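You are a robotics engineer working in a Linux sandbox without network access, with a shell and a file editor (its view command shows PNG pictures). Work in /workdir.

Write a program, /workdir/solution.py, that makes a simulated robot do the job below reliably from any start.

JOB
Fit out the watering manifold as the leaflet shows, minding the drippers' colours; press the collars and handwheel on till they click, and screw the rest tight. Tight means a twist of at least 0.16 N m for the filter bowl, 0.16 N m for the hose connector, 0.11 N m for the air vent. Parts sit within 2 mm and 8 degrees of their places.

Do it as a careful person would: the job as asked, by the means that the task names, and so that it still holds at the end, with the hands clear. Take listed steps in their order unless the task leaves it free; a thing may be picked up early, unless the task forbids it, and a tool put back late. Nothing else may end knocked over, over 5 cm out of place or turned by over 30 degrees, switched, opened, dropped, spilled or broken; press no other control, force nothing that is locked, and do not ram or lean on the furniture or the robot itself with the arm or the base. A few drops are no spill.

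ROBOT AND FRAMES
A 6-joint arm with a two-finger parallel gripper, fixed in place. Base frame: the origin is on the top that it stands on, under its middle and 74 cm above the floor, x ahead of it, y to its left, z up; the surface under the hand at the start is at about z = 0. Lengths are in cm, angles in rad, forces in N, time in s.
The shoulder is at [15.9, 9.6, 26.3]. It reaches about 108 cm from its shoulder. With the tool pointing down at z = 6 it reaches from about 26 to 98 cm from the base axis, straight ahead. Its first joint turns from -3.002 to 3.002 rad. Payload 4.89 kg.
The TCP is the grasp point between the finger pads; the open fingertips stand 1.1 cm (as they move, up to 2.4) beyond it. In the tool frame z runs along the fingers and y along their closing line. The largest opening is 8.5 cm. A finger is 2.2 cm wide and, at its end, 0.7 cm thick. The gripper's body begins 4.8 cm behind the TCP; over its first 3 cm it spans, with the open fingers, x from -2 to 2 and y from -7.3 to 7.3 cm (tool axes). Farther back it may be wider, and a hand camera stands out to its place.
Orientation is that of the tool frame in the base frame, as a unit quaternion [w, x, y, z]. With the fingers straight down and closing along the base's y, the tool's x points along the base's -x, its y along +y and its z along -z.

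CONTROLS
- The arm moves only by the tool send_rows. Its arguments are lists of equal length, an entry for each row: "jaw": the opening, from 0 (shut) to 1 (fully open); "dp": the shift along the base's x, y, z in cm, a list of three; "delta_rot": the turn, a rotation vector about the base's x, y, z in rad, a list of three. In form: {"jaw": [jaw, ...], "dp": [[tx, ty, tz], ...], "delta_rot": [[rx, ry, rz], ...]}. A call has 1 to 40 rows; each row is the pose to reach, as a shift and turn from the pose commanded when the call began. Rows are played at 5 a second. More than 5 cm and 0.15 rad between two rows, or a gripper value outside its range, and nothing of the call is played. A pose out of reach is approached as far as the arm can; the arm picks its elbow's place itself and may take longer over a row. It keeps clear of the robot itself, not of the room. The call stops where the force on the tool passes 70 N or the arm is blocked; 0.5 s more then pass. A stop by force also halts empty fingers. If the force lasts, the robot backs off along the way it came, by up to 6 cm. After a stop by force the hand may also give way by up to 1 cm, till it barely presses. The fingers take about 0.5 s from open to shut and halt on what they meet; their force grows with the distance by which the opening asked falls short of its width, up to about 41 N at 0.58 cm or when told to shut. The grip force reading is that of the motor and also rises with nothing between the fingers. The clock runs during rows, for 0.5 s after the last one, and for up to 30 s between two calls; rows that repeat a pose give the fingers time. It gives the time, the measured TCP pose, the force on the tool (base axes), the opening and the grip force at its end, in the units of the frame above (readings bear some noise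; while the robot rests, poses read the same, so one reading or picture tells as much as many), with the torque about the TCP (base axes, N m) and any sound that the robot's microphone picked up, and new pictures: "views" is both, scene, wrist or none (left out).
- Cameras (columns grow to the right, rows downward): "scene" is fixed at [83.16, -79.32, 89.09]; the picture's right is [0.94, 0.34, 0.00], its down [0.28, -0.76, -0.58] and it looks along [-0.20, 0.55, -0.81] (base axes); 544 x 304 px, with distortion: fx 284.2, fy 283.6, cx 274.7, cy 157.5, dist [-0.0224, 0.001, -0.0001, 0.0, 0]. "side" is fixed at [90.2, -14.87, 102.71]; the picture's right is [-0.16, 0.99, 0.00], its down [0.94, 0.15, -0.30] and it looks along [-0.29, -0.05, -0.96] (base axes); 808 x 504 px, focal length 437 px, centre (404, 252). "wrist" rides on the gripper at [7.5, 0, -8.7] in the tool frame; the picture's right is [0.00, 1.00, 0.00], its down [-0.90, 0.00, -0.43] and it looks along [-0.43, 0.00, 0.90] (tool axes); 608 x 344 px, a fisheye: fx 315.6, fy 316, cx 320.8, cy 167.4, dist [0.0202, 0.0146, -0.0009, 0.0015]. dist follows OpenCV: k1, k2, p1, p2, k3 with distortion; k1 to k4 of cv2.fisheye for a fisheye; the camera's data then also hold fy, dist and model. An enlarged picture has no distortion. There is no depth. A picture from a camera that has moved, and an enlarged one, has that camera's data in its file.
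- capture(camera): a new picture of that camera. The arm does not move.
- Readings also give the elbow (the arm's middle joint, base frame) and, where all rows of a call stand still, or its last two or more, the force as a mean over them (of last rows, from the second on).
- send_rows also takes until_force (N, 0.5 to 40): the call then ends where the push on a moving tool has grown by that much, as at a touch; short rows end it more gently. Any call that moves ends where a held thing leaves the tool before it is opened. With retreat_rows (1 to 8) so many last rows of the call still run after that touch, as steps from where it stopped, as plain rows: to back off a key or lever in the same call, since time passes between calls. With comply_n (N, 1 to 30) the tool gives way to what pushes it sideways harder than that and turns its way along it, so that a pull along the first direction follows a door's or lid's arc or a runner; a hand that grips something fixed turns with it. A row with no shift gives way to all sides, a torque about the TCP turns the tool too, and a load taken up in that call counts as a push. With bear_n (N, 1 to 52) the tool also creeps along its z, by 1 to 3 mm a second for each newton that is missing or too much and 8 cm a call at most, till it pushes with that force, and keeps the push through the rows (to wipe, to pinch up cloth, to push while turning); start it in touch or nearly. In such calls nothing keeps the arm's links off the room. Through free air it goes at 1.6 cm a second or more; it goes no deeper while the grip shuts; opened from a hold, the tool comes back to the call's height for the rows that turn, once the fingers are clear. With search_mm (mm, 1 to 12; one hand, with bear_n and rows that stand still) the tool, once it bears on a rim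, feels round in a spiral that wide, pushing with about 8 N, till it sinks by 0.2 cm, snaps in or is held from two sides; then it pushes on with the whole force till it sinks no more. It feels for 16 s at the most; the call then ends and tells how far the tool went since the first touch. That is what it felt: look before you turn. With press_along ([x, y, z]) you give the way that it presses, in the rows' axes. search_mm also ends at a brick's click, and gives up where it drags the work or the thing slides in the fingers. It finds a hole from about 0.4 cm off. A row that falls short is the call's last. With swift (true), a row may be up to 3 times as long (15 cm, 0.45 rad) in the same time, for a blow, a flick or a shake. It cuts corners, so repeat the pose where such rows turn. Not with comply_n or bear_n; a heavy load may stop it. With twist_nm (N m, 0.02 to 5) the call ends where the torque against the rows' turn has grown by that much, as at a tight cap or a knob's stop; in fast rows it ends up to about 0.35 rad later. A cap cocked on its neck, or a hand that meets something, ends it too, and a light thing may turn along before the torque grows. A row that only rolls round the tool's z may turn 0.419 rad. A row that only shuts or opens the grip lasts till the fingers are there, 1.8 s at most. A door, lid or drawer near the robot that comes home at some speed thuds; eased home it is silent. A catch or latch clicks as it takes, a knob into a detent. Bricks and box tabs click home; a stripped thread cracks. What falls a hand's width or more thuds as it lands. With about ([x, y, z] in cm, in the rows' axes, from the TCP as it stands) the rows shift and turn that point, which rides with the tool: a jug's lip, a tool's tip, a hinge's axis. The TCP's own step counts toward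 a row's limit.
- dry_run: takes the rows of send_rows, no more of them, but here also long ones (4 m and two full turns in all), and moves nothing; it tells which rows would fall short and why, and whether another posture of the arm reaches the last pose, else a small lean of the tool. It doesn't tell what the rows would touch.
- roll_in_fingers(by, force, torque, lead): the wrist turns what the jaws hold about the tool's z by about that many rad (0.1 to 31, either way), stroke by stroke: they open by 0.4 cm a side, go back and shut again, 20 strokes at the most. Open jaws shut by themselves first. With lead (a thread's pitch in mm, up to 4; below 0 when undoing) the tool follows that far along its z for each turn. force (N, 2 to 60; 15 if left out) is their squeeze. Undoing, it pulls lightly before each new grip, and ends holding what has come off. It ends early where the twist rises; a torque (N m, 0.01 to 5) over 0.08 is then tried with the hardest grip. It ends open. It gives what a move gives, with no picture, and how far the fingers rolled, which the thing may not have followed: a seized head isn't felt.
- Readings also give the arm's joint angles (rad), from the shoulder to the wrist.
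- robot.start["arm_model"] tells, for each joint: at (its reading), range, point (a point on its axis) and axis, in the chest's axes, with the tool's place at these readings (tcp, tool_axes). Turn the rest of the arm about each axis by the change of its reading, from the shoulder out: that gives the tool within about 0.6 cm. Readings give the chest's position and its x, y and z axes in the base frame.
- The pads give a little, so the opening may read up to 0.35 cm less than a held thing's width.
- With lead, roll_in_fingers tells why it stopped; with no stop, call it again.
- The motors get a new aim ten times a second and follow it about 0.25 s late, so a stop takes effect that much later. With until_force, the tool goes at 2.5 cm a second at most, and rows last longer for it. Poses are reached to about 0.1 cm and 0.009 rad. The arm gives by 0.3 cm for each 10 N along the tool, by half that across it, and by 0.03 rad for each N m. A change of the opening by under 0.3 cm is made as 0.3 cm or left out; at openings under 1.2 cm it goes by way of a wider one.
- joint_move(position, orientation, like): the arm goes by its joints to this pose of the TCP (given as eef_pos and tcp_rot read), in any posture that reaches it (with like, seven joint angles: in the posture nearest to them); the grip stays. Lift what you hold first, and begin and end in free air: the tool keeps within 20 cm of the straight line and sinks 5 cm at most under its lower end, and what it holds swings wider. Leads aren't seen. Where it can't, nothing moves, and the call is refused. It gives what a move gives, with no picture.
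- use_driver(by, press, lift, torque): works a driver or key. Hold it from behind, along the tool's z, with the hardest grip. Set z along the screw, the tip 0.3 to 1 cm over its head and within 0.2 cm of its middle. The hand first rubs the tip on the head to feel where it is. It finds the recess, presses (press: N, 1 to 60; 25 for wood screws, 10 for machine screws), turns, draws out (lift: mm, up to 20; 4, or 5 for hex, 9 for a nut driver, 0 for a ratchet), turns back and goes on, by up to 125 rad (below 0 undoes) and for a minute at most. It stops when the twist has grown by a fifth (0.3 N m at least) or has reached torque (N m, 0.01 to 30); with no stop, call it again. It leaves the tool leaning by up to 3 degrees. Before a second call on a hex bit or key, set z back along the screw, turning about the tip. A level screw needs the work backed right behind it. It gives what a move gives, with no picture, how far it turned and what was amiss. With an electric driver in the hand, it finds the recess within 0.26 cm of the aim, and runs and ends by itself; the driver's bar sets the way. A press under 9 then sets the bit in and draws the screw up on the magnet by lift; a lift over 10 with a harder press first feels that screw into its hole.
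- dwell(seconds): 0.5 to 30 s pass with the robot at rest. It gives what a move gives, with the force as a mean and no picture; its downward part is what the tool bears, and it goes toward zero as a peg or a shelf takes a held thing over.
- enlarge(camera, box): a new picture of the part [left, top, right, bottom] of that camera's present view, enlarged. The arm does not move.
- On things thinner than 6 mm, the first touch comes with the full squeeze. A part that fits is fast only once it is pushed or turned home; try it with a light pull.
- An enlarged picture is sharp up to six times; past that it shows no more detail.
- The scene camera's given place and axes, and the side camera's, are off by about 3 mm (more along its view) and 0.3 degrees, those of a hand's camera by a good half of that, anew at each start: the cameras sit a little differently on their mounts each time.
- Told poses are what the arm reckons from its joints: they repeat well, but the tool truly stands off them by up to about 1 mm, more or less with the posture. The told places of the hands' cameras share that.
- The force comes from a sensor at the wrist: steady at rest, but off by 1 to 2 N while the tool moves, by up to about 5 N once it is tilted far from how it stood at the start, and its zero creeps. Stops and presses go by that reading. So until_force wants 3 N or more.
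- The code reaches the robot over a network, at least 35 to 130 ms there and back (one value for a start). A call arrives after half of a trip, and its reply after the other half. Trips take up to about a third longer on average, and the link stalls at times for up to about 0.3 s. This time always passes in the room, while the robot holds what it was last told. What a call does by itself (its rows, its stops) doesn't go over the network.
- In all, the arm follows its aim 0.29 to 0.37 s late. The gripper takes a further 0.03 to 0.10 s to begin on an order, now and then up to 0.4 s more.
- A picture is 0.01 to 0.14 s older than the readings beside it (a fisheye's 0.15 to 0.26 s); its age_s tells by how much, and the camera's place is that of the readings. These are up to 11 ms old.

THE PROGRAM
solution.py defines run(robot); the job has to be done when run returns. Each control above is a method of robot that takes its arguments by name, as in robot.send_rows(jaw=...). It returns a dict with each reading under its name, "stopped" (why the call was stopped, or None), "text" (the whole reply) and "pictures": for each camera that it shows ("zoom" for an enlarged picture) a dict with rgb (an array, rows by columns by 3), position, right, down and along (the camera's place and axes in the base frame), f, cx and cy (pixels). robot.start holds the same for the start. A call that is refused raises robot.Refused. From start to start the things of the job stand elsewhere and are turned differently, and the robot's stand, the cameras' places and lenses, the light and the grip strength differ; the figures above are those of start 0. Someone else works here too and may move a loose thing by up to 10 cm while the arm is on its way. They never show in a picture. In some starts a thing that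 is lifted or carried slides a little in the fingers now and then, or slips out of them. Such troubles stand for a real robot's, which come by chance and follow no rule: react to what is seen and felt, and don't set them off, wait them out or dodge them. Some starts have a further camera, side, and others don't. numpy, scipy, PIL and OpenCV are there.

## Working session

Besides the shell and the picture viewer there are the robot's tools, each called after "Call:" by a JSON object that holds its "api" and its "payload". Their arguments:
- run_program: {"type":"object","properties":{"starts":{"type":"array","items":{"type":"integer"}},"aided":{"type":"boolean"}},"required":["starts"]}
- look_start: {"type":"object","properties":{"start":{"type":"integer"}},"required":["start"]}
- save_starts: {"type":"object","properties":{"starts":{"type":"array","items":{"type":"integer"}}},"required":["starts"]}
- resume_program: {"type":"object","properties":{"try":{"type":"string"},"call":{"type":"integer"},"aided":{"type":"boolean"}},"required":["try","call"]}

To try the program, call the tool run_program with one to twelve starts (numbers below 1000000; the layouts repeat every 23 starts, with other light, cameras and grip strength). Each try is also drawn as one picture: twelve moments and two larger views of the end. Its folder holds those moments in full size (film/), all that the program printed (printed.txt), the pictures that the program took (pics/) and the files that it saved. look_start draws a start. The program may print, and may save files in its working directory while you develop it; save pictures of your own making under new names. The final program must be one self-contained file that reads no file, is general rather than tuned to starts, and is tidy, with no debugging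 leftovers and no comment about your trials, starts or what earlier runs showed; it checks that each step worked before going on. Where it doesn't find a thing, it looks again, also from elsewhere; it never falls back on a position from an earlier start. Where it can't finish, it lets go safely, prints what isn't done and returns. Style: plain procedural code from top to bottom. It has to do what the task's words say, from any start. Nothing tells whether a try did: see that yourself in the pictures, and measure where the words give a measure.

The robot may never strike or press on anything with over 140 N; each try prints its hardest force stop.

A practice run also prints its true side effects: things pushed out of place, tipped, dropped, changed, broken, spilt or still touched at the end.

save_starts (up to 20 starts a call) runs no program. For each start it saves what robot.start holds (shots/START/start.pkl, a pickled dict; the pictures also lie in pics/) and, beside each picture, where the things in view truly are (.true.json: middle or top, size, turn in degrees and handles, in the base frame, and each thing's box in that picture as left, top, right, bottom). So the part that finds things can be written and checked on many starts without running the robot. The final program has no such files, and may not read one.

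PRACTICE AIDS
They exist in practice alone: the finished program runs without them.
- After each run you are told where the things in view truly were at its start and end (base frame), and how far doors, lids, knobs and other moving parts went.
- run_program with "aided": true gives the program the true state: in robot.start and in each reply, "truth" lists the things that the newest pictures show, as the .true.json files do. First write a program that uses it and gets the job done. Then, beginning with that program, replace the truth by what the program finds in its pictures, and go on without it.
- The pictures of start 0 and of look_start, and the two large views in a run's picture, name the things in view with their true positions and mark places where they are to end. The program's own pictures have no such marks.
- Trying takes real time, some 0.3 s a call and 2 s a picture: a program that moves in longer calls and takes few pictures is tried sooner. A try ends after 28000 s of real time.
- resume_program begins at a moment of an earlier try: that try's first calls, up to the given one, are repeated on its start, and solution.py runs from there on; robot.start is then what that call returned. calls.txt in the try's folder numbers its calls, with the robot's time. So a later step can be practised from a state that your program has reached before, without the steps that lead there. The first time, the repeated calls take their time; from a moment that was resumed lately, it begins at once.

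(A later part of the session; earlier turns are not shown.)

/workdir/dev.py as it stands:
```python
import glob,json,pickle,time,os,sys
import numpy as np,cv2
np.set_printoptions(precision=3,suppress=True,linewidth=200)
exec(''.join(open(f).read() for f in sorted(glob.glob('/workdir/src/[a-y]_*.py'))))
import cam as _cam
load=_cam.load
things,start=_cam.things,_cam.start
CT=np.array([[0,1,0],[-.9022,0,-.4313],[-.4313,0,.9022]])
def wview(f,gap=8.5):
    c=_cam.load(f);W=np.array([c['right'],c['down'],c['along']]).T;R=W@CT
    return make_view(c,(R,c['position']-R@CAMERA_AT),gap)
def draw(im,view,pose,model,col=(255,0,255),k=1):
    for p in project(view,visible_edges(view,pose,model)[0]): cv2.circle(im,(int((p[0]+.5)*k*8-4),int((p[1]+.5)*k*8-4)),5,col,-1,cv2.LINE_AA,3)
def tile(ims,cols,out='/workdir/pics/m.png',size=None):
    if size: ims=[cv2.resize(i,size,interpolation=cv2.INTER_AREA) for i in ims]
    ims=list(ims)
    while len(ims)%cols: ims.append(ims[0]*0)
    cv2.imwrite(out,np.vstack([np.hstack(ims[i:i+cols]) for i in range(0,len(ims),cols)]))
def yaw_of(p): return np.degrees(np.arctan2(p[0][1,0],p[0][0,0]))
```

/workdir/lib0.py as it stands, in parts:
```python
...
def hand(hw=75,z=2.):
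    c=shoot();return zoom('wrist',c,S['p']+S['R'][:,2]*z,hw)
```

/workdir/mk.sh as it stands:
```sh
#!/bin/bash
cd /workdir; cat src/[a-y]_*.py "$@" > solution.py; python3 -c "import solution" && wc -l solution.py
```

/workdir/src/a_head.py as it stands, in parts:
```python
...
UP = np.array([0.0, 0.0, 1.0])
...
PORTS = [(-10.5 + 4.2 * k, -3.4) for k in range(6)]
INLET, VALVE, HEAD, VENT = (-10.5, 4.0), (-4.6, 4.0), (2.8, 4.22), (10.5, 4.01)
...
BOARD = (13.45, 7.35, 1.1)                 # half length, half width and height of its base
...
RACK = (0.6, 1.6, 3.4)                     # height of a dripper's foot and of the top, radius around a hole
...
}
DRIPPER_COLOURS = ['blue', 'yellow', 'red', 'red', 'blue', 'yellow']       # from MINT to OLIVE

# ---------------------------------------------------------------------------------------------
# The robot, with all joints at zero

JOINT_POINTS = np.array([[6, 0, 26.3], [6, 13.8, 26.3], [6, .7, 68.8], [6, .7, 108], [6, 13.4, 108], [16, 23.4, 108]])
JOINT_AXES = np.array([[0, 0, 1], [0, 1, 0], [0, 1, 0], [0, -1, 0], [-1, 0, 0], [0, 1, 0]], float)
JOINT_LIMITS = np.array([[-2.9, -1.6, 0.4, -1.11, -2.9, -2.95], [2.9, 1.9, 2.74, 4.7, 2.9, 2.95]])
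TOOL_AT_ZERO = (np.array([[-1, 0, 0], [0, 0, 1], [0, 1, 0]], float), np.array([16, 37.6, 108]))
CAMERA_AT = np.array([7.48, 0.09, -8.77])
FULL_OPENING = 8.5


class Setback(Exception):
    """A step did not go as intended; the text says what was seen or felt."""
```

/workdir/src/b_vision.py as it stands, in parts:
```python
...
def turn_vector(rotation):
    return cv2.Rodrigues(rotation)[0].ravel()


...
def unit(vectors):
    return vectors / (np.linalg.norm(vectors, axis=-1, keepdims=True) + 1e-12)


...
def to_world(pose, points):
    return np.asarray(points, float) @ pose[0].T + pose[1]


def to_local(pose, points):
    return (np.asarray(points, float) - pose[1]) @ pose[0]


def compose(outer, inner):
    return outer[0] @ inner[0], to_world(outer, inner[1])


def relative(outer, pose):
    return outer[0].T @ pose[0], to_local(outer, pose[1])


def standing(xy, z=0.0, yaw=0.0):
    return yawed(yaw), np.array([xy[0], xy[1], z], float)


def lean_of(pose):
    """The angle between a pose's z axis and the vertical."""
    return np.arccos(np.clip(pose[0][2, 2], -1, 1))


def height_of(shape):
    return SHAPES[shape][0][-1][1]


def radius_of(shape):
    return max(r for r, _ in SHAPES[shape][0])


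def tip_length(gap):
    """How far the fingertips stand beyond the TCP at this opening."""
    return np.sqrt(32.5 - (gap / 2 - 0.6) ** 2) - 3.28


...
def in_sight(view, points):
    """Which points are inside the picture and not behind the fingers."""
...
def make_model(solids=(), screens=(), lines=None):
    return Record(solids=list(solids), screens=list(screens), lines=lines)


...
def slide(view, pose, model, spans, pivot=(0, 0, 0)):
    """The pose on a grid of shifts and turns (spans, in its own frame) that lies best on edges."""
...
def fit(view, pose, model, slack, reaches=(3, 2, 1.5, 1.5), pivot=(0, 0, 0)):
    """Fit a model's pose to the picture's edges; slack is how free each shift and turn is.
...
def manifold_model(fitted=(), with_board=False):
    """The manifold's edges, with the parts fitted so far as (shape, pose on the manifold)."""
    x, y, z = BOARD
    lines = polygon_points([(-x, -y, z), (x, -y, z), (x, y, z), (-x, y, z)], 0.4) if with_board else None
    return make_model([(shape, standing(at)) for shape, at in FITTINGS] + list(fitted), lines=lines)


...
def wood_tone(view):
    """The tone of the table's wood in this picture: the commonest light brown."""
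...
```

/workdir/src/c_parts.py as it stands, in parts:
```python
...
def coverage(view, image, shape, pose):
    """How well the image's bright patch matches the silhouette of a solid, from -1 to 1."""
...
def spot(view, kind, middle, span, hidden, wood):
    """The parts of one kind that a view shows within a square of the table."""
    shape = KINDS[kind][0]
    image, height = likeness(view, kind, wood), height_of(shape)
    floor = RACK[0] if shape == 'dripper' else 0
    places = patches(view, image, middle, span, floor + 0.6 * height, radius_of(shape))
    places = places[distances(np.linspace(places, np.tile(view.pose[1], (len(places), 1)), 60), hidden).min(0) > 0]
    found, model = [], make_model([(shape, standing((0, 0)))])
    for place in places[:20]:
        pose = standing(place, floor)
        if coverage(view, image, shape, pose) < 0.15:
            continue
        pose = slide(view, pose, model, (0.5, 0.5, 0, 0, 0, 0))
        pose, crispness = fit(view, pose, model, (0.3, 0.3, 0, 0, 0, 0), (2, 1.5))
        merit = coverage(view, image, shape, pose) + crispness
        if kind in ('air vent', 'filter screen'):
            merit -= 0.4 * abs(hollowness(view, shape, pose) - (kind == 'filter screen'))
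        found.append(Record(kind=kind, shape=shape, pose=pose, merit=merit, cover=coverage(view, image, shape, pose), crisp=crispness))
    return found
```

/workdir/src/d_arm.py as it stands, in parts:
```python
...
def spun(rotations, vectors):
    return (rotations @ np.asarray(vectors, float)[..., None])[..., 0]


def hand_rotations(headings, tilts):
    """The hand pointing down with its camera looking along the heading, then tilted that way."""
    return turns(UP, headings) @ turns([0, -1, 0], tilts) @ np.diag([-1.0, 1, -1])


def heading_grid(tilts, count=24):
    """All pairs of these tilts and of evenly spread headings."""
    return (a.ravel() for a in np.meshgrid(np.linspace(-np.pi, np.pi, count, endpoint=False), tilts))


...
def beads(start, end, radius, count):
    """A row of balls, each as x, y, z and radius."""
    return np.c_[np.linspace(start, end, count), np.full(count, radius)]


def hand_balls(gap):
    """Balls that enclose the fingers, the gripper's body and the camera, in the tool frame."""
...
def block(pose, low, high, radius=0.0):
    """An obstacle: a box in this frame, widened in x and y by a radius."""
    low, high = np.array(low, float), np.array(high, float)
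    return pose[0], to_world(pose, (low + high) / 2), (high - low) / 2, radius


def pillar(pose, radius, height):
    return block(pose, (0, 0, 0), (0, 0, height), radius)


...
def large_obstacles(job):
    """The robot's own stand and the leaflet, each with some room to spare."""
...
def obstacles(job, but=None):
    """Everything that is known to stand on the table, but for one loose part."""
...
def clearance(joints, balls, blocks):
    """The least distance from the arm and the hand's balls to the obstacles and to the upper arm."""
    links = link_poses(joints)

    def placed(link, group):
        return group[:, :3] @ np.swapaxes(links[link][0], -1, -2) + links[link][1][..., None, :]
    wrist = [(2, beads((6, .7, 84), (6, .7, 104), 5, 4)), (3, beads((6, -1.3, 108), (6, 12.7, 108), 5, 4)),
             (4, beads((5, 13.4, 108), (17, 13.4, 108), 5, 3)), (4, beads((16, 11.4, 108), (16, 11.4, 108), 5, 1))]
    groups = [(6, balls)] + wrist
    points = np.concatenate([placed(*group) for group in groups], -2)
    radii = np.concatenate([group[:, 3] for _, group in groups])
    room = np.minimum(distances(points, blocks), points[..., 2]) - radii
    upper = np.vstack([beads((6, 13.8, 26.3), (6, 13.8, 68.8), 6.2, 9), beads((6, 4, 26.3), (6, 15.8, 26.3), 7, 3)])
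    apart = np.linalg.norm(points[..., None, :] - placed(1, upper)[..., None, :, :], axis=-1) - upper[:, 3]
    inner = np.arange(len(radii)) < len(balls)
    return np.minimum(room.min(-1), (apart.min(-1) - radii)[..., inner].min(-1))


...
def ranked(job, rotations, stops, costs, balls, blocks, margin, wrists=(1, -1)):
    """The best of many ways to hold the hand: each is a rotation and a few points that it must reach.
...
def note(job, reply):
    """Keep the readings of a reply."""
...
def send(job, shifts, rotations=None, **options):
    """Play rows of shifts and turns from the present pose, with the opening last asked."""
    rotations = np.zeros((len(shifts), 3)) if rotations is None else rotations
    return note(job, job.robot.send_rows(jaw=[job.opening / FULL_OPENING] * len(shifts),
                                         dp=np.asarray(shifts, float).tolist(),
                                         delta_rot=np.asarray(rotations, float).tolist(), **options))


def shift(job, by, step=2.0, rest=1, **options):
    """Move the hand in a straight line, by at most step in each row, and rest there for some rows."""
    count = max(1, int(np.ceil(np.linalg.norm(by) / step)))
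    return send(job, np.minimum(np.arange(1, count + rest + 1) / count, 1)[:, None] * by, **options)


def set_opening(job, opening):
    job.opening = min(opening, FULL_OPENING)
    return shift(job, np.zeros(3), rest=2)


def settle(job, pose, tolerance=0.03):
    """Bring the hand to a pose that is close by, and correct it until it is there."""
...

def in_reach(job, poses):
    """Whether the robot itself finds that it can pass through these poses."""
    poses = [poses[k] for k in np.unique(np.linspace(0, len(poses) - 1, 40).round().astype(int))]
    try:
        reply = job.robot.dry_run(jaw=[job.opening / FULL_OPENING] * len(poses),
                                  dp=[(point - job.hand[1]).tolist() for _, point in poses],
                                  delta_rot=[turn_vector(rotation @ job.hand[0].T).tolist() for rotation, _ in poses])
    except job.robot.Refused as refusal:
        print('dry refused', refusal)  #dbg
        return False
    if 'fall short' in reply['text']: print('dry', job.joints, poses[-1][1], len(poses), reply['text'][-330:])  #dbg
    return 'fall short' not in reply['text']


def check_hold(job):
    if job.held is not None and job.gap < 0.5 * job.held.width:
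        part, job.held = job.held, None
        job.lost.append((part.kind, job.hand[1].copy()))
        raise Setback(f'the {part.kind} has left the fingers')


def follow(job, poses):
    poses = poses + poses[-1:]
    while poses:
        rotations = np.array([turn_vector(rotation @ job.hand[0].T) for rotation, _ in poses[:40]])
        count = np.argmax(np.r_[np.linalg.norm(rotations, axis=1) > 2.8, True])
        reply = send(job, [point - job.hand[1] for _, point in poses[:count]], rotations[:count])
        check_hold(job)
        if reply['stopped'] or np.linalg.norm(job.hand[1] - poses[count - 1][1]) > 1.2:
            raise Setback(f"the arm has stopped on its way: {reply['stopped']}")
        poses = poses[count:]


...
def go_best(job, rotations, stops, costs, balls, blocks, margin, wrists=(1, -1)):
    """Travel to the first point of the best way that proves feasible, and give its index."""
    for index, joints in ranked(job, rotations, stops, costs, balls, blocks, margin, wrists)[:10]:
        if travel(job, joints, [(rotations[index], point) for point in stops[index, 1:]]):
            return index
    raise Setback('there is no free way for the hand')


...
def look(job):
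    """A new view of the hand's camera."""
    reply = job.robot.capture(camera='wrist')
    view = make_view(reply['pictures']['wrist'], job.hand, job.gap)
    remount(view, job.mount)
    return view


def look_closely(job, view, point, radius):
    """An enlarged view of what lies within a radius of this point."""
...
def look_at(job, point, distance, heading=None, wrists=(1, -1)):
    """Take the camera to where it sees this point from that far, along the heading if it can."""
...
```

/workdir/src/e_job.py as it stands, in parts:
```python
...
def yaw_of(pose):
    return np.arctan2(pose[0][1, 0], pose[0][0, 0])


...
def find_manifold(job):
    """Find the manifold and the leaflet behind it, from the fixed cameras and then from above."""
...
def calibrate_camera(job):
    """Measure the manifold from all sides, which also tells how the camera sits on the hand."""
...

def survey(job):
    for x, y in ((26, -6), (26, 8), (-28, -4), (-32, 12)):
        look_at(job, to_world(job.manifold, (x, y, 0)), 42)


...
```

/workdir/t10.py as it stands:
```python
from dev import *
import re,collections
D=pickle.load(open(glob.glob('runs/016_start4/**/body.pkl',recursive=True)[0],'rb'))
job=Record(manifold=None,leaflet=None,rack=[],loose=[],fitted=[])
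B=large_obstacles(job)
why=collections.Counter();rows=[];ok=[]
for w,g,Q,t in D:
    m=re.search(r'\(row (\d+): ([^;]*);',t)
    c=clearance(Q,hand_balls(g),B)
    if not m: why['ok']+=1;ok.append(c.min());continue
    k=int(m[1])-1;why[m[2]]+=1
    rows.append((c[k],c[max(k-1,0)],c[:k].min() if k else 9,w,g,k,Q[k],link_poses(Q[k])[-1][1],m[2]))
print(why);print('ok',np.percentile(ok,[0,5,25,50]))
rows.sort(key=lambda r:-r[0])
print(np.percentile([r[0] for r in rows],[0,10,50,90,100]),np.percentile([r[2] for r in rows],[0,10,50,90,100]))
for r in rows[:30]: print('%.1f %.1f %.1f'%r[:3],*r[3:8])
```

```bash
cd /workdir && python3 - <<'E'
s=open('src/d_arm.py').read()
s=s.replace("""    wrist = [(2, beads((6, .7, 84), (6, .7, 104), 5, 4)), (3, beads((6, -1.3, 108), (6, 12.7, 108), 5, 4)),
             (4, beads((5, 13.4, 108), (17, 13.4, 108), 5, 3)), (4, beads((16, 11.4, 108), (16, 11.4, 108), 5, 1))]
    groups = [(6, balls)] + wrist
""","""    groups = [(6, balls), (2, beads((6, 1, 68.8), (6, 15.8, 68.8), 6, 4)), (2, beads((6, .7, 74), (6, .7, 104), 5, 6)),
              (3, beads((6, -1.3, 108), (6, 12.7, 108), 5, 4)), (4, beads((5, 13.4, 108), (17, 13.4, 108), 5, 3)),
              (4, beads((16, 11.4, 108), (16, 15.4, 108), 5, 2))]
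""")
open('src/d_arm.py','w').write(s)
E
cat >> t10.py <<'E'
import dev
print('----')
for i,name in enumerate(('plate','foot','column','post')):
    # cases in which this block is the nearest at the failing row
    v=[];u=[]
    for w,g,Q,t in D:
        m=re.search(r'\(row (\d+): ([^;]*);',t)
        C=np.array([clearance(Q,hand_balls(g),[b]) for b in B]+[clearance(Q,hand_balls(g),[])])
        k=int(m[1])-1 if m else 40
        if m and C[:,k].argmin()==i and C[i,k]<C[4,k]: v.append(C[i,k])
        if k: u.append(np.where(C[i,:k]<C[4,:k],C[i,:k],9).min())
    print(name,len(v),np.round(sorted(v)[::-1][:14],1),'passed',np.round(sorted(u)[:14],1))
E
python3 t10.py | grep -v '^[0-9-]*\.[0-9] ' ; python3 t10.py | sed -n 4,16p
```

```text
Counter({'ok': 356, "the arm would meet the robot's body": 164})
ok [-2.396 -0.423  1.585  3.132]
[-2.744 -1.718 -0.471  1.184  1.732] [-1.727 -1.163 -0.044  1.549  2.839]
----
plate 48 [ 1.3  0.8  0.4  0.3  0.2  0.  -0.  -0.3 -0.4 -0.4 -0.5 -0.5 -0.7 -0.8] passed [-2.2 -1.9 -1.7 -1.5 -1.3 -1.3 -1.3 -1.3 -1.2 -1.2 -1.2 -1.2 -1.2 -1.2]
foot 0 [] passed [3.4 4.  4.2 4.8 7.2 7.9 9.  9.  9.  9.  9.  9.  9.  9. ]
column 5 [ 0.3 -0.1 -0.3 -0.3 -0.9] passed [-2.4 -0.6 -0.2  0.   0.1  0.2  0.5  0.6  0.6  0.6  0.6  1.   1.   1.1]
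post 53 [ 0.6  0.5  0.4  0.4  0.4  0.2 -0.  -0.  -0.  -0.  -0.1 -0.3 -0.3 -0.4] passed [-1.6 -1.6 -1.6 -1.5 -1.5 -1.5 -1.3 -1.3 -1.2 -1.2 -1.1 -1.1 -1.  -1. ]
1.7 2.8 2.8 1 3.0 17 [-0.437 -1.088  2.418  1.329  1.57  -1.271] [21.107  7.753 31.177]
1.7 2.1 2.1 1 8.5 30 [-1.025 -0.845  2.671  1.825  1.571 -1.389] [25.834 -6.828 20.428]
1.6 2.3 2.3 1 8.5 20 [ 0.326 -0.731  2.443  1.401  1.662 -0.648] [14.343 14.635 26.433]
1.5 1.7 1.7 -1 3.0 34 [-1.33   0.304  2.583 -0.255 -1.571 -1.155] [22.015 -9.057  4.721]
1.5 1.8 1.8 -1 8.5 30 [-0.457  0.291  2.588 -0.191 -1.211  1.632] [28.261 13.485  5.844]
1.5 2.0 2.0 1 8.5 26 [-0.115 -0.952  2.244  0.91   1.366  0.153] [11.601 17.802 36.035]
1.4 1.8 1.8 -1 3.0 26 [-1.41  -0.145  2.373 -0.947 -1.474  1.059] [ 23.799 -11.401  20.662]
1.4 2.2 2.2 1 8.5 21 [-1.117 -0.986  2.48   1.494  1.569 -1.333] [24.071 -6.369 28.558]
1.4 2.0 2.0 1 8.5 23 [-1.128 -1.019  2.403  1.356  1.543 -2.213] [23.694 -4.508 31.405]
1.4 1.8 1.8 1 8.5 29 [ 0.018 -1.039  2.386  1.347  1.563 -1.572] [17.351 13.786 32.344]
1.3 1.4 1.4 -1 8.5 28 [ 1.491  0.361  2.619  0.458 -1.929  0.39 ] [ 3.199 26.607  3.108]
1.3 1.6 1.6 1 8.5 32 [-1.605 -0.984  2.351  1.252  1.658 -0.694] [ 16.945 -10.562  32.661]
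1.3 1.8 1.8 1 3.0 27 [ 0.33  -1.153  2.335  1.197  1.588 -2.197] [ 9.164 14.802 34.356]
```

```bash
cd /workdir && python3 - <<'E'
s=open('src/a_head.py').read()
s=s.replace('''# from MINT to OLIVE
''','''# from MINT to OLIVE

# How each shape is held: the height of the middle of the grip, how far the fingertips reach below
# that, and the width there.
GRIPS = {
    'dripper': (2.2, .72, 1.24), 'collar': (1.0, .55, 2.82), 'hose connector': (1.0, .55, 2.78),
    'air vent': (1.6, .8, 2.48), 'handwheel': (1.85, .85, 3.56), 'filter seal': (.5, .28, 3.76),
    'filter screen': (4.2, 1.0, 2.38), 'filter bowl': (5.4, 1.2, 4.76),
}
# For each shape: the height of its foot when it is home, and the height of what it has to pass over.
SEATS = {
    'dripper': (3.58, 4.6), 'collar': (3.56, 7.8), 'hose connector': (3.7, 5.0), 'air vent': (3.75, 4.9),
    'handwheel': (4.08, 5.3), 'filter seal': (4.65, 6.8), 'filter screen': (5.25, 6.8), 'filter bowl': (3.5, 10.3),
}
TIGHT = {'hose connector': 0.16, 'air vent': 0.11, 'filter bowl': 0.16}      # N m
STEPS = ([(f'{colour} dripper', port) for colour, port in zip(DRIPPER_COLOURS, PORTS)]
         + [('collar', port) for port in PORTS]
         + [('hose connector', INLET), ('air vent', VENT), ('handwheel', VALVE), ('filter seal', HEAD),
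            ('filter screen', HEAD), ('filter bowl', HEAD)])
''')
open('src/a_head.py','w').write(s)
s=open('src/d_arm.py').read()
s=s.replace("(6, 13.8, 68.8), 6.2, 9), beads((6, 4, 26.3), (6, 15.8, 26.3), 7, 3)","(6, 13.8, 68.8), 7.2, 9), beads((6, 4, 26.3), (6, 15.8, 26.3), 7.8, 3)")
s=s.replace("margin, wrists)[:10]:","margin, wrists)[:25]:")
s=s.replace("job.gap < 0.5 * job.held.width","job.gap < 0.4 * GRIPS[job.held.shape][2]")
s=s.replace("""    poses = [poses[k] for k in np.unique(np.linspace(0, len(poses) - 1, 40).round().astype(int))]
    try:""","""    poses = [poses[k] for k in np.unique(np.linspace(0, len(poses) - 1, 40).round().astype(int))]
    try:""")
s=s.replace("""delta_rot=[turn_vector(rotation @ job.hand[0].T).tolist() for rotation, _ in poses])""","""delta_rot=turns_from_hand(job, poses).tolist())""")
s=s.replace('''def in_reach(''','''def turns_from_hand(job, poses):
    """The turns from the hand's present pose to these poses, as rotation vectors without jumps."""
    vectors = [np.zeros(3)]
    for rotation, _ in poses:
        vector = turn_vector(rotation @ job.hand[0].T)
        vectors.append(min(vector, vector - 2 * np.pi * unit(vector), key=lambda v: np.linalg.norm(v - vectors[-1])))
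    return np.array(vectors[1:])


def in_reach(''')
s=s.replace("""np.array([turn_vector(rotation @ job.hand[0].T) for rotation, _ in poses[:40]])""","turns_from_hand(job, poses[:40])")
open('src/d_arm.py','w').write(s)
s=open('src/c_parts.py').read()
s=s.replace(", cover=coverage(view, image, shape, pose), crisp=crispness))",",\n                            distance=np.linalg.norm(pose[1] - view.pose[1])))")
s=s.replace("    return found\n","    return [part for part in found if part.merit > 1.08]\n")
open('src/c_parts.py','w').write(s)
s=open('src/e_job.py').read()
s=s[:s.index('def survey')]
s+='''def take_stock(job, view, middle, span):
    """Bring the list of loose parts up to date with what a view shows. Gives the parts seen."""
    hidden = large_obstacles(job) + [block(job.manifold, (-BOARD[0], -BOARD[1], 0), BOARD[:2] + (5,))]
    hidden += [pillar(compose(job.manifold, pose), radius_of(shape), height_of(shape)) for shape, pose in job.fitted]
    wood, seen = wood_tone(view), []
    for part in sorted((p for kind in KINDS for p in spot(view, kind, middle, span, hidden, wood)), key=lambda p: -p.merit):
        if not any(np.linalg.norm(part.pose[1] - other.pose[1]) < 2.2 for other in seen):
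            seen.append(part)
    for old in job.loose:
        twins = [new for new in seen if np.linalg.norm(new.pose[1] - old.pose[1]) < 2.2]
        if twins and (twins[0].distance > old.distance + 8 or (twins[0].kind != old.kind and twins[0].merit < old.merit - 0.1)):
            seen[[new is twins[0] for new in seen].index(True)] = old
        old.replaced = bool(twins)
        if not twins and in_sight(view, old.pose[1][None])[0] and np.abs(old.pose[1] - middle)[:2].max() < span:
            old.merit -= 0.2
    known = sorted(seen + [old for old in job.loose if not old.replaced], key=lambda p: -p.merit)
    job.loose = [p for kind in KINDS for p in [p for p in known if p.kind == kind][:job.wanted[kind] + 1]]
    for part in seen:
        if part.pose[1][2] == RACK[0] and all(np.linalg.norm(part.pose[1][:2] - hole) > 1.5 for hole in job.rack):
            job.rack.append(part.pose[1][:2])
        job.spots.append(part.pose[1][:2])
    return seen


def count_loose(job, kind):
    return sum(part.kind == kind for part in job.loose)


def survey(job, kinds):
    """Look the table over, from ever more places, until all the wanted parts of these kinds are known."""
    for x, y in ((26, 0), (-30, 2), (-30, -10), (-36, 16), (28, 14), (26, -14), (0, -16), (-45, 0), (0, 6), (42, 0)):
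        if all(count_loose(job, kind) >= job.wanted[kind] for kind in kinds):
            return
        point = to_world(job.manifold, (x, y, 0))
        try:
            take_stock(job, look_at(job, point, 42), point, 36)
        except Setback as setback:
            print('survey', x, y, setback)  #dbg
            continue


# ---------------------------------------------------------------------------------------------
# Taking a part

def grasps(part):
    """Ways to take a standing part: the hand's rotations, its TCP's places, and its tilts."""
    height, depth, width = GRIPS[part.shape]
    grip = to_world(part.pose, height * UP)
    headings, tilts = heading_grid((0, .2, -.2, .35, -.35, .5, -.5, .65, -.65, -.8))
    aside = np.clip(-1.2 * np.sin(tilts), -0.6, 0.6) * (depth < 0.6)
    floor = RACK[1] + 0.3 if part.pose[1][2] > 0.3 else 0
    depths = np.minimum(depth, (grip[2] - floor - 0.2 - (1.1 - np.abs(aside)) * np.abs(np.sin(tilts))) / np.cos(tilts))
    rotations = hand_rotations(headings, tilts)
    return rotations, grip - spun(rotations, np.c_[aside, 0 * aside, tip_length(width) - depths]), tilts


def approach(job, part, wrists):
    """Bring the open hand over a part. Gives the pose in which to take it."""
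    rotations, points, tilts = grasps(part)
    back = height_of(part.shape) - GRIPS[part.shape][0] + 3.5
    stops = points[:, None] - rotations[:, None, :, 2] * np.array([back, back / 2, 0])[:, None]
    costs = np.where(tilts == 0, 0, 6 + 3 * np.abs(tilts))
    set_opening(job, GRIPS[part.shape][2] + 1.8)
    index = go_best(job, rotations, stops, costs, hand_balls(job.opening), obstacles(job, but=part), 0.05, wrists)
    return rotations[index], points[index]


def find_again(job, part):
    """Look closely at the place of a part. Gives the part as it is now, or None if it is gone."""
    view = look(job)
    part.distance = np.inf
    seen = [p for p in take_stock(job, view, part.pose[1], 14) if p is not part and p.kind == part.kind]
    seen = [p for p in seen if np.linalg.norm(p.pose[1] - part.pose[1]) < 2.2]
    job.loose = [p for p in job.loose if p is not part]
    return seen[0] if seen else None


def grip(job, part, pose):
    """Go down round a part, close the fingers and lift it a little."""
    back = pose[0][:, 2] * (pose[0][:, 2] @ (pose[1] - job.hand[1]))
    settle(job, (pose[0], pose[1] - back), 0.06)
    reply = shift(job, pose[1] - job.hand[1], 0.5, until_force=6)
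    if reply['stopped'] and np.linalg.norm(pose[1] - job.hand[1]) > 0.3:
        shift(job, -back)
        raise Setback(f'the fingers have met something beside the {part.kind}')
    settle(job, pose, 0.06)
    width = GRIPS[part.shape][2]
    set_opening(job, width - 0.35 if part.shape == 'filter seal' else 0)
    print('gripped', part.kind, part.pose[1], job.gap, job.force)  #dbg
    job.loose = [p for p in job.loose if p is not part]
    if not width - 0.5 < job.gap < width + 0.15:
        set_opening(job, width + 1.8)
        shift(job, -back)
        raise Setback(f'the fingers have not closed on the {part.kind}')
    centred = part.pose[1] - job.hand[0][:, 1] * to_local(job.hand, part.pose[1])[1]
    job.held = Record(kind=part.kind, shape=part.shape, pose=relative(job.hand, (part.pose[0], centred)))
    shift(job, 2.2 * UP, 0.8)
    check_hold(job)


def seat_options(job, shape, at, in_hand):
    """Ways to hold a part upright over its seat and on it: the hand's rotations and two points each."""
    headings = np.linspace(-np.pi, np.pi, 24, endpoint=False) + yaw_of(job.manifold)
    axis = in_hand[0][:, 2]
    rotations = hand_rotations(headings, np.arctan2(-axis[0], -axis[2]))
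    feet = to_world(job.manifold, [at + (SEATS[shape][1] + 1.3,), at + (SEATS[shape][0],)])
    return rotations, feet - (rotations @ in_hand[1])[:, None]


def upright_grip(shape):
    height, depth, width = GRIPS[shape]
    return np.diag([-1.0, 1, -1]), UP * (tip_length(width) - depth + height)


def postures_for(job, shape, at):
    """The postures of the wrist in which a part can be fitted."""
    rotations, stops = seat_options(job, shape, at, upright_grip(shape))
    balls, blocks = hand_balls(GRIPS[shape][2] + 0.8), obstacles(job)
    return [wrist for wrist in (1, -1) if ranked(job, rotations, stops, np.zeros(24), balls, blocks, 0, [wrist])]


def fetch(job, kind, at):
    """Take a part of this kind so that it hangs upright under the hand."""
    for _ in range(6):
        survey(job, [kind] * (count_loose(job, kind) == 0))
        parts = sorted((p for p in job.loose if p.kind == kind), key=lambda p: -p.merit)[:job.wanted[kind]]
        if not parts:
            raise Setback(f'no {kind} is to be seen')
        part = min(parts, key=lambda p: abs(np.linalg.norm(p.pose[1]) - 50))
        pose = approach(job, part, postures_for(job, part.shape, at))
        seen = find_again(job, part)
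        if seen is None or np.linalg.norm(seen.pose[1] - part.pose[1]) > 0.8:
            continue
        grip(job, seen, (pose[0], pose[1] + seen.pose[1] - part.pose[1]))
        if lean_of(job.held.pose) > np.pi - 0.1:
            return
        set_down(job, at)
    raise Setback(f'the {kind} cannot be taken upright')


def set_down(job, at):
    raise NotImplementedError


# ---------------------------------------------------------------------------------------------
# Fitting a part

def held_pose(job):
    return compose(job.hand, job.held.pose)


def measure(job, at):
    """Measure, in one picture, the held part and the seat below it. Gives the seat's place."""
    held = job.held
    view = look(job)
    model = manifold_model(job.fitted)
    model.screens = [(held.shape, relative(job.manifold, held_pose(job)))]
    manifold, quality = fit(view, job.manifold, model, (.3, .3, 0, 0, 0, .005), pivot=at + (0,))
    middle = to_world(held_pose(job), 0.2 * height_of(held.shape) * UP)
    close = look_closely(job, view, middle, 2.5 + radius_of(held.shape))
    fine, fineq = fit(close, manifold, model, (.1, .1, 0, 0, 0, 0), (5, 3, 2), pivot=at + (0,))
    centre = GRIPS[held.shape][0] * UP
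    model = make_model([(held.shape, standing((0, 0)))])
    start = job.hand[0] @ np.diag([-1.0, 1, -1]), held_pose(job)[1]
    pose = slide(close, start, model, (.3, .2, 0, 0, 0, 0))
    pose, q1 = fit(close, pose, model, (.3, .1, 0, 0, 0, 0), (5, 3, 2, 2), centre)
    free, q2 = fit(close, pose, model, (.3, .1, .3, 0, .1, 0), (5, 3, 2, 2), centre)
    print('  seat', to_world(manifold, at + (0,)) - to_world(job.manifold, at + (0,)), round(quality, 2), to_world(fine, at + (0,)) - to_world(job.manifold, at + (0,)), round(fineq, 2))  #dbg
    print('  held', held.pose[1], to_local(job.hand, pose[1]), round(q1, 2), to_local(job.hand, free[1]), turn_vector(start[0].T @ free[0])[1].round(3), round(q2, 2))  #dbg
    held.pose = relative(job.hand, pose)
    return to_world(manifold, at + (0,))


def line_up(job, at):
    """Carry the held part to its seat and hold it upright just above that."""
    shape = job.held.shape
    rotations, stops = seat_options(job, shape, at, job.held.pose)
    balls = hand_balls(GRIPS[shape][2] + 0.8)
    index = go_best(job, rotations, stops, np.zeros(len(stops)), balls, obstacles(job), 0, [np.sign(job.joints[4])])
    seat = measure(job, at)
    rotation = rotations[index]
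    settle(job, (rotation, seat + (SEATS[shape][1] + 0.4) * UP - rotation @ job.held.pose[1]))
    return seat


def foot_height(job):
    return held_pose(job)[1][2]


def tell(job, tag, reply):  #dbg
    extra = {k: v for k, v in reply.items() if k not in ('text', 'pictures', 'time_s', 'eef_pos', 'tcp_rot', 'wrist_force', 'moment', 'finger_gap', 'gripper_force', 'joint angles', 'elbow', 'chest position', 'chest axes', 'truth', 'mean force', "joints allow a turn about the tool's z of") and v is not None}  #dbg
    print('   ', tag, reply['time_s'], held_pose(job)[1] if job.held else job.hand[1], 'F', job.force, 'M', reply['moment'], 'gap', job.gap, reply['gripper_force'], 'q6', job.joints[5], extra)  #dbg


def let_go(job):
    shape = job.held.shape
    job.held = None
    set_opening(job, GRIPS[shape][2] + 0.8)
    shift(job, (height_of(shape) + 4) * UP)


def fit_part(job, kind, at):
    shape = KINDS[kind][0]
    fetch(job, kind, at)
    seat = line_up(job, at)
    tell(job, 'down', shift(job, (SEATS[shape][0] - 0.3 - foot_height(job)) * UP, 0.3, until_force=6))
    if shape in ('collar', 'handwheel'):
        for force in (10, 20, 30, 40, 50):
            reply = send(job, np.zeros((6, 3)), bear_n=force)
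            tell(job, f'bear {force}', reply)
            if 'click' in reply['text']:
                break
        tell(job, 'unload', shift(job, 0.03 * job.force[2] * UP))
    if shape in TIGHT:
        for _ in range(3):
            reply = note(job, job.robot.roll_in_fingers(by=20, force=20, torque=1.4 * TIGHT[shape], lead=2))
            tell(job, 'roll', reply)
            print(reply['text'])
    let_go(job)
    view = look(job)
    look_closely(job, view, seat + 5 * UP, 4)
    job.fitted.append((shape, standing(at, SEATS[shape][0])))
    job.wanted[kind] -= 1


def new_job(robot):
    job = Record(robot=robot, opening=FULL_OPENING, mount=np.zeros(6), manifold=None, leaflet=None, rack=[], loose=[],
                 fitted=[], lost=[], spots=[], held=None, wanted={kind: KINDS[kind][1] for kind in KINDS})
    note(job, robot.start)
    return job


def run(robot):
    job = new_job(robot)
    find_manifold(job)
    calibrate_camera(job)
    survey(job, KINDS)
    for kind, at in [STEPS[5], STEPS[11]] + STEPS[12:]:
        for attempt in range(3):
            try:
                fit_part(job, kind, at)
                break
            except Setback as setback:
                print('SETBACK', setback)
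'''
open('src/e_job.py','w').write(s)
E
./mk.sh
```

```text
1301 solution.py
```

Call:
{"api": "run_program", "payload": {"starts": [11]}}

```text
start 11: the program ran to its end; ended at 561 s after 216 calls; force stops 1, the hardest at 107 N; side effects: none; picture: runs/017_start11/film.png
truly, at the start (base frame, cm): watering manifold middle [39.0, 8.8, 3.4], turned -41.0 degrees; blue dripper middle [19.7, 32.3, 2.7], turned -43.0 degrees; yellow dripper middle [16.6, 35.2, 2.7], turned -43.0 degrees; red dripper middle [13.6, 38.1, 2.7], turned -43.0 degrees; red dripper middle [16.6, 41.3, 2.7], turned -43.0 degrees; blue dripper middle [22.7, 35.6, 2.7], turned -43.0 degrees; yellow dripper middle [19.6, 38.4, 2.7], turned -43.0 degrees; filter seal middle [32.2, -15.3, 0.4], turned -59.0 degrees; filter screen middle [58.0, 8.7, 2.5], turned -9.0 degrees; locking collar middle [0.7, 17.7, 0.8], turned -19.0 degrees; locking collar middle [4.5, 26.5, 0.8], turned -69.0 degrees; locking collar middle [19.1, 16.8, 0.8], turned -34.0 degrees; locking collar middle [5.0, 39.1, 0.8], turned -23.0 degrees; locking collar middle [7.2, 32.6, 0.8], turned -55.0 degrees; locking collar middle [27.8, 23.2, 0.8], turned -79.0 degrees; filter bowl middle [66.8, 2.6, 3.9], turned -37.0 degrees
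truly, at the end (base frame, cm): watering manifold middle [38.8, 8.7, 3.4], turned -40.0 degrees; blue dripper middle [19.7, 32.3, 2.7], turned -43.0 degrees; yellow dripper middle [16.6, 35.2, 2.7], turned -43.0 degrees; red dripper middle [13.6, 38.1, 2.7], turned -43.0 degrees; red dripper middle [16.6, 41.3, 2.7], turned -43.0 degrees; blue dripper middle [22.7, 35.6, 2.7], turned -43.0 degrees; yellow dripper middle [44.6, -0.7, 5.7], turned -115.0 degrees; filter seal middle [32.2, -15.3, 0.4], turned -58.0 degrees; filter screen middle [43.7, 10.2, 7.9], turned -5.0 degrees; locking collar middle [0.7, 17.7, 0.8], turned -19.0 degrees; locking collar middle [4.5, 26.5, 0.8], turned -69.0 degrees; locking collar middle [19.1, 16.8, 0.8], turned -34.0 degrees; locking collar middle [44.6, -0.7, 4.7], turned -106.0 degrees; locking collar middle [7.2, 32.6, 0.8], turned -55.0 degrees; locking collar middle [27.8, 23.2, 0.8], turned -79.0 degrees; filter bowl middle [43.7, 10.1, 7.5], turned -28.0 degrees
 pose now lies on the row's line, as far along as the tool got", 'stops so far': '1, the hardest at 107 N', 'stopped in row 24': "the force on the tool changed by as much as was asked; the commanded pose now lies on the row's line, as far along as the tool got"}
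    roll 522.1 [43.72  10.055  3.67 ] F [-0.57  0.88  0.4 ] M [-0.14, -0.08, 0.0] gap 7.04 0.1 q6 2.726 {'stops so far': '1, the hardest at 107 N', 'fingers rolled': 17.802, 'strokes': 7}
time_s: 522.1
eef_pos: [43.74, 10.12, 10.02]
tcp_rot: [0.007, 0.986, 0.168, -0.004]
wrist_force: [-0.6, 1.0, 0.3]
mean force: [-0.57, 0.88, 0.4]
moment: [-0.14, -0.08, 0.0]
finger_gap: 7.04
gripper_force: 0.1
joint angles: [-0.079, 0.173, 0.0, 2.443, 2.611, 1.585, 2.726]
elbow: [13.3, 0.11, 68.19]
chest position: [-0.01, 0.01, 26.3]
chest axes: [[1.0, 0.0, 0.0], [0.0, 1.0, 0.0], [0.0, 0.0, 1.0]]
stops so far: 1, the hardest at 107 N
fingers rolled: 17.802
strokes: 7
    roll 545.5 [43.59  10.007  3.722] F [-1.33  0.61  0.02] M [-0.08, -0.22, 0.01] gap 7.04 0.0 q6 -0.506 {'stopped': 'the twist at the wrist rose to the torque asked for', 'stops so far': '1, the hardest at 107 N', 'fingers rolled': 0.663, 'strokes': 2}
time_s: 545.5
eef_pos: [43.66, 10.13, 10.07]
tcp_rot: [-0.006, -0.213, 0.977, -0.006]
wrist_force: [-1.5, 0.6, 0.0]
mean force: [-1.33, 0.61, 0.02]
moment: [-0.08, -0.22, 0.01]
finger_gap: 7.04
gripper_force: 0.0
joint angles: [-0.079, 0.169, 0.0, 2.443, 2.606, 1.587, -0.506]
elbow: [13.21, 0.11, 68.21]
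chest position: [-0.01, 0.01, 26.3]
chest axes: [[1.0, 0.0, 0.0], [0.0, 1.0, 0.0], [0.0, 0.0, 1.0]]
stops so far: 1, the hardest at 107 N
fingers rolled: 0.663
strokes: 2
stopped: the twist at the wrist rose to the torque asked for
    roll 557.7 [43.598 10.008  3.772] F [-1.31  0.51  0.13] M [-0.08, -0.18, -0.01] gap 7.04 0.1 q6 -0.478 {'stopped': 'the twist at the wrist rose to the torque asked for', 'stops so far': '1, the hardest at 107 N', 'fingers rolled': 0.0, 'strokes': 2}
time_s: 557.7
eef_pos: [43.67, 10.13, 10.12]
tcp_rot: [-0.006, -0.199, 0.98, -0.006]
wrist_force: [-1.3, 0.6, 0.1]
mean force: [-1.31, 0.51, 0.13]
moment: [-0.08, -0.18, -0.01]
finger_gap: 7.04
gripper_force: 0.1
joint angles: [-0.079, 0.168, 0.0, 2.443, 2.604, 1.585, -0.478]
elbow: [13.1, 0.1, 68.2]
chest position: [-0.01, 0.01, 26.3]
chest axes: [[1.0, 0.0, 0.0], [0.0, 1.0, 0.0], [0.0, 0.0, 1.0]]
stops so far: 1, the hardest at 107 N
fingers rolled: 0.0
strokes: 2
stopped: the twist at the wrist rose to the torque asked for
```

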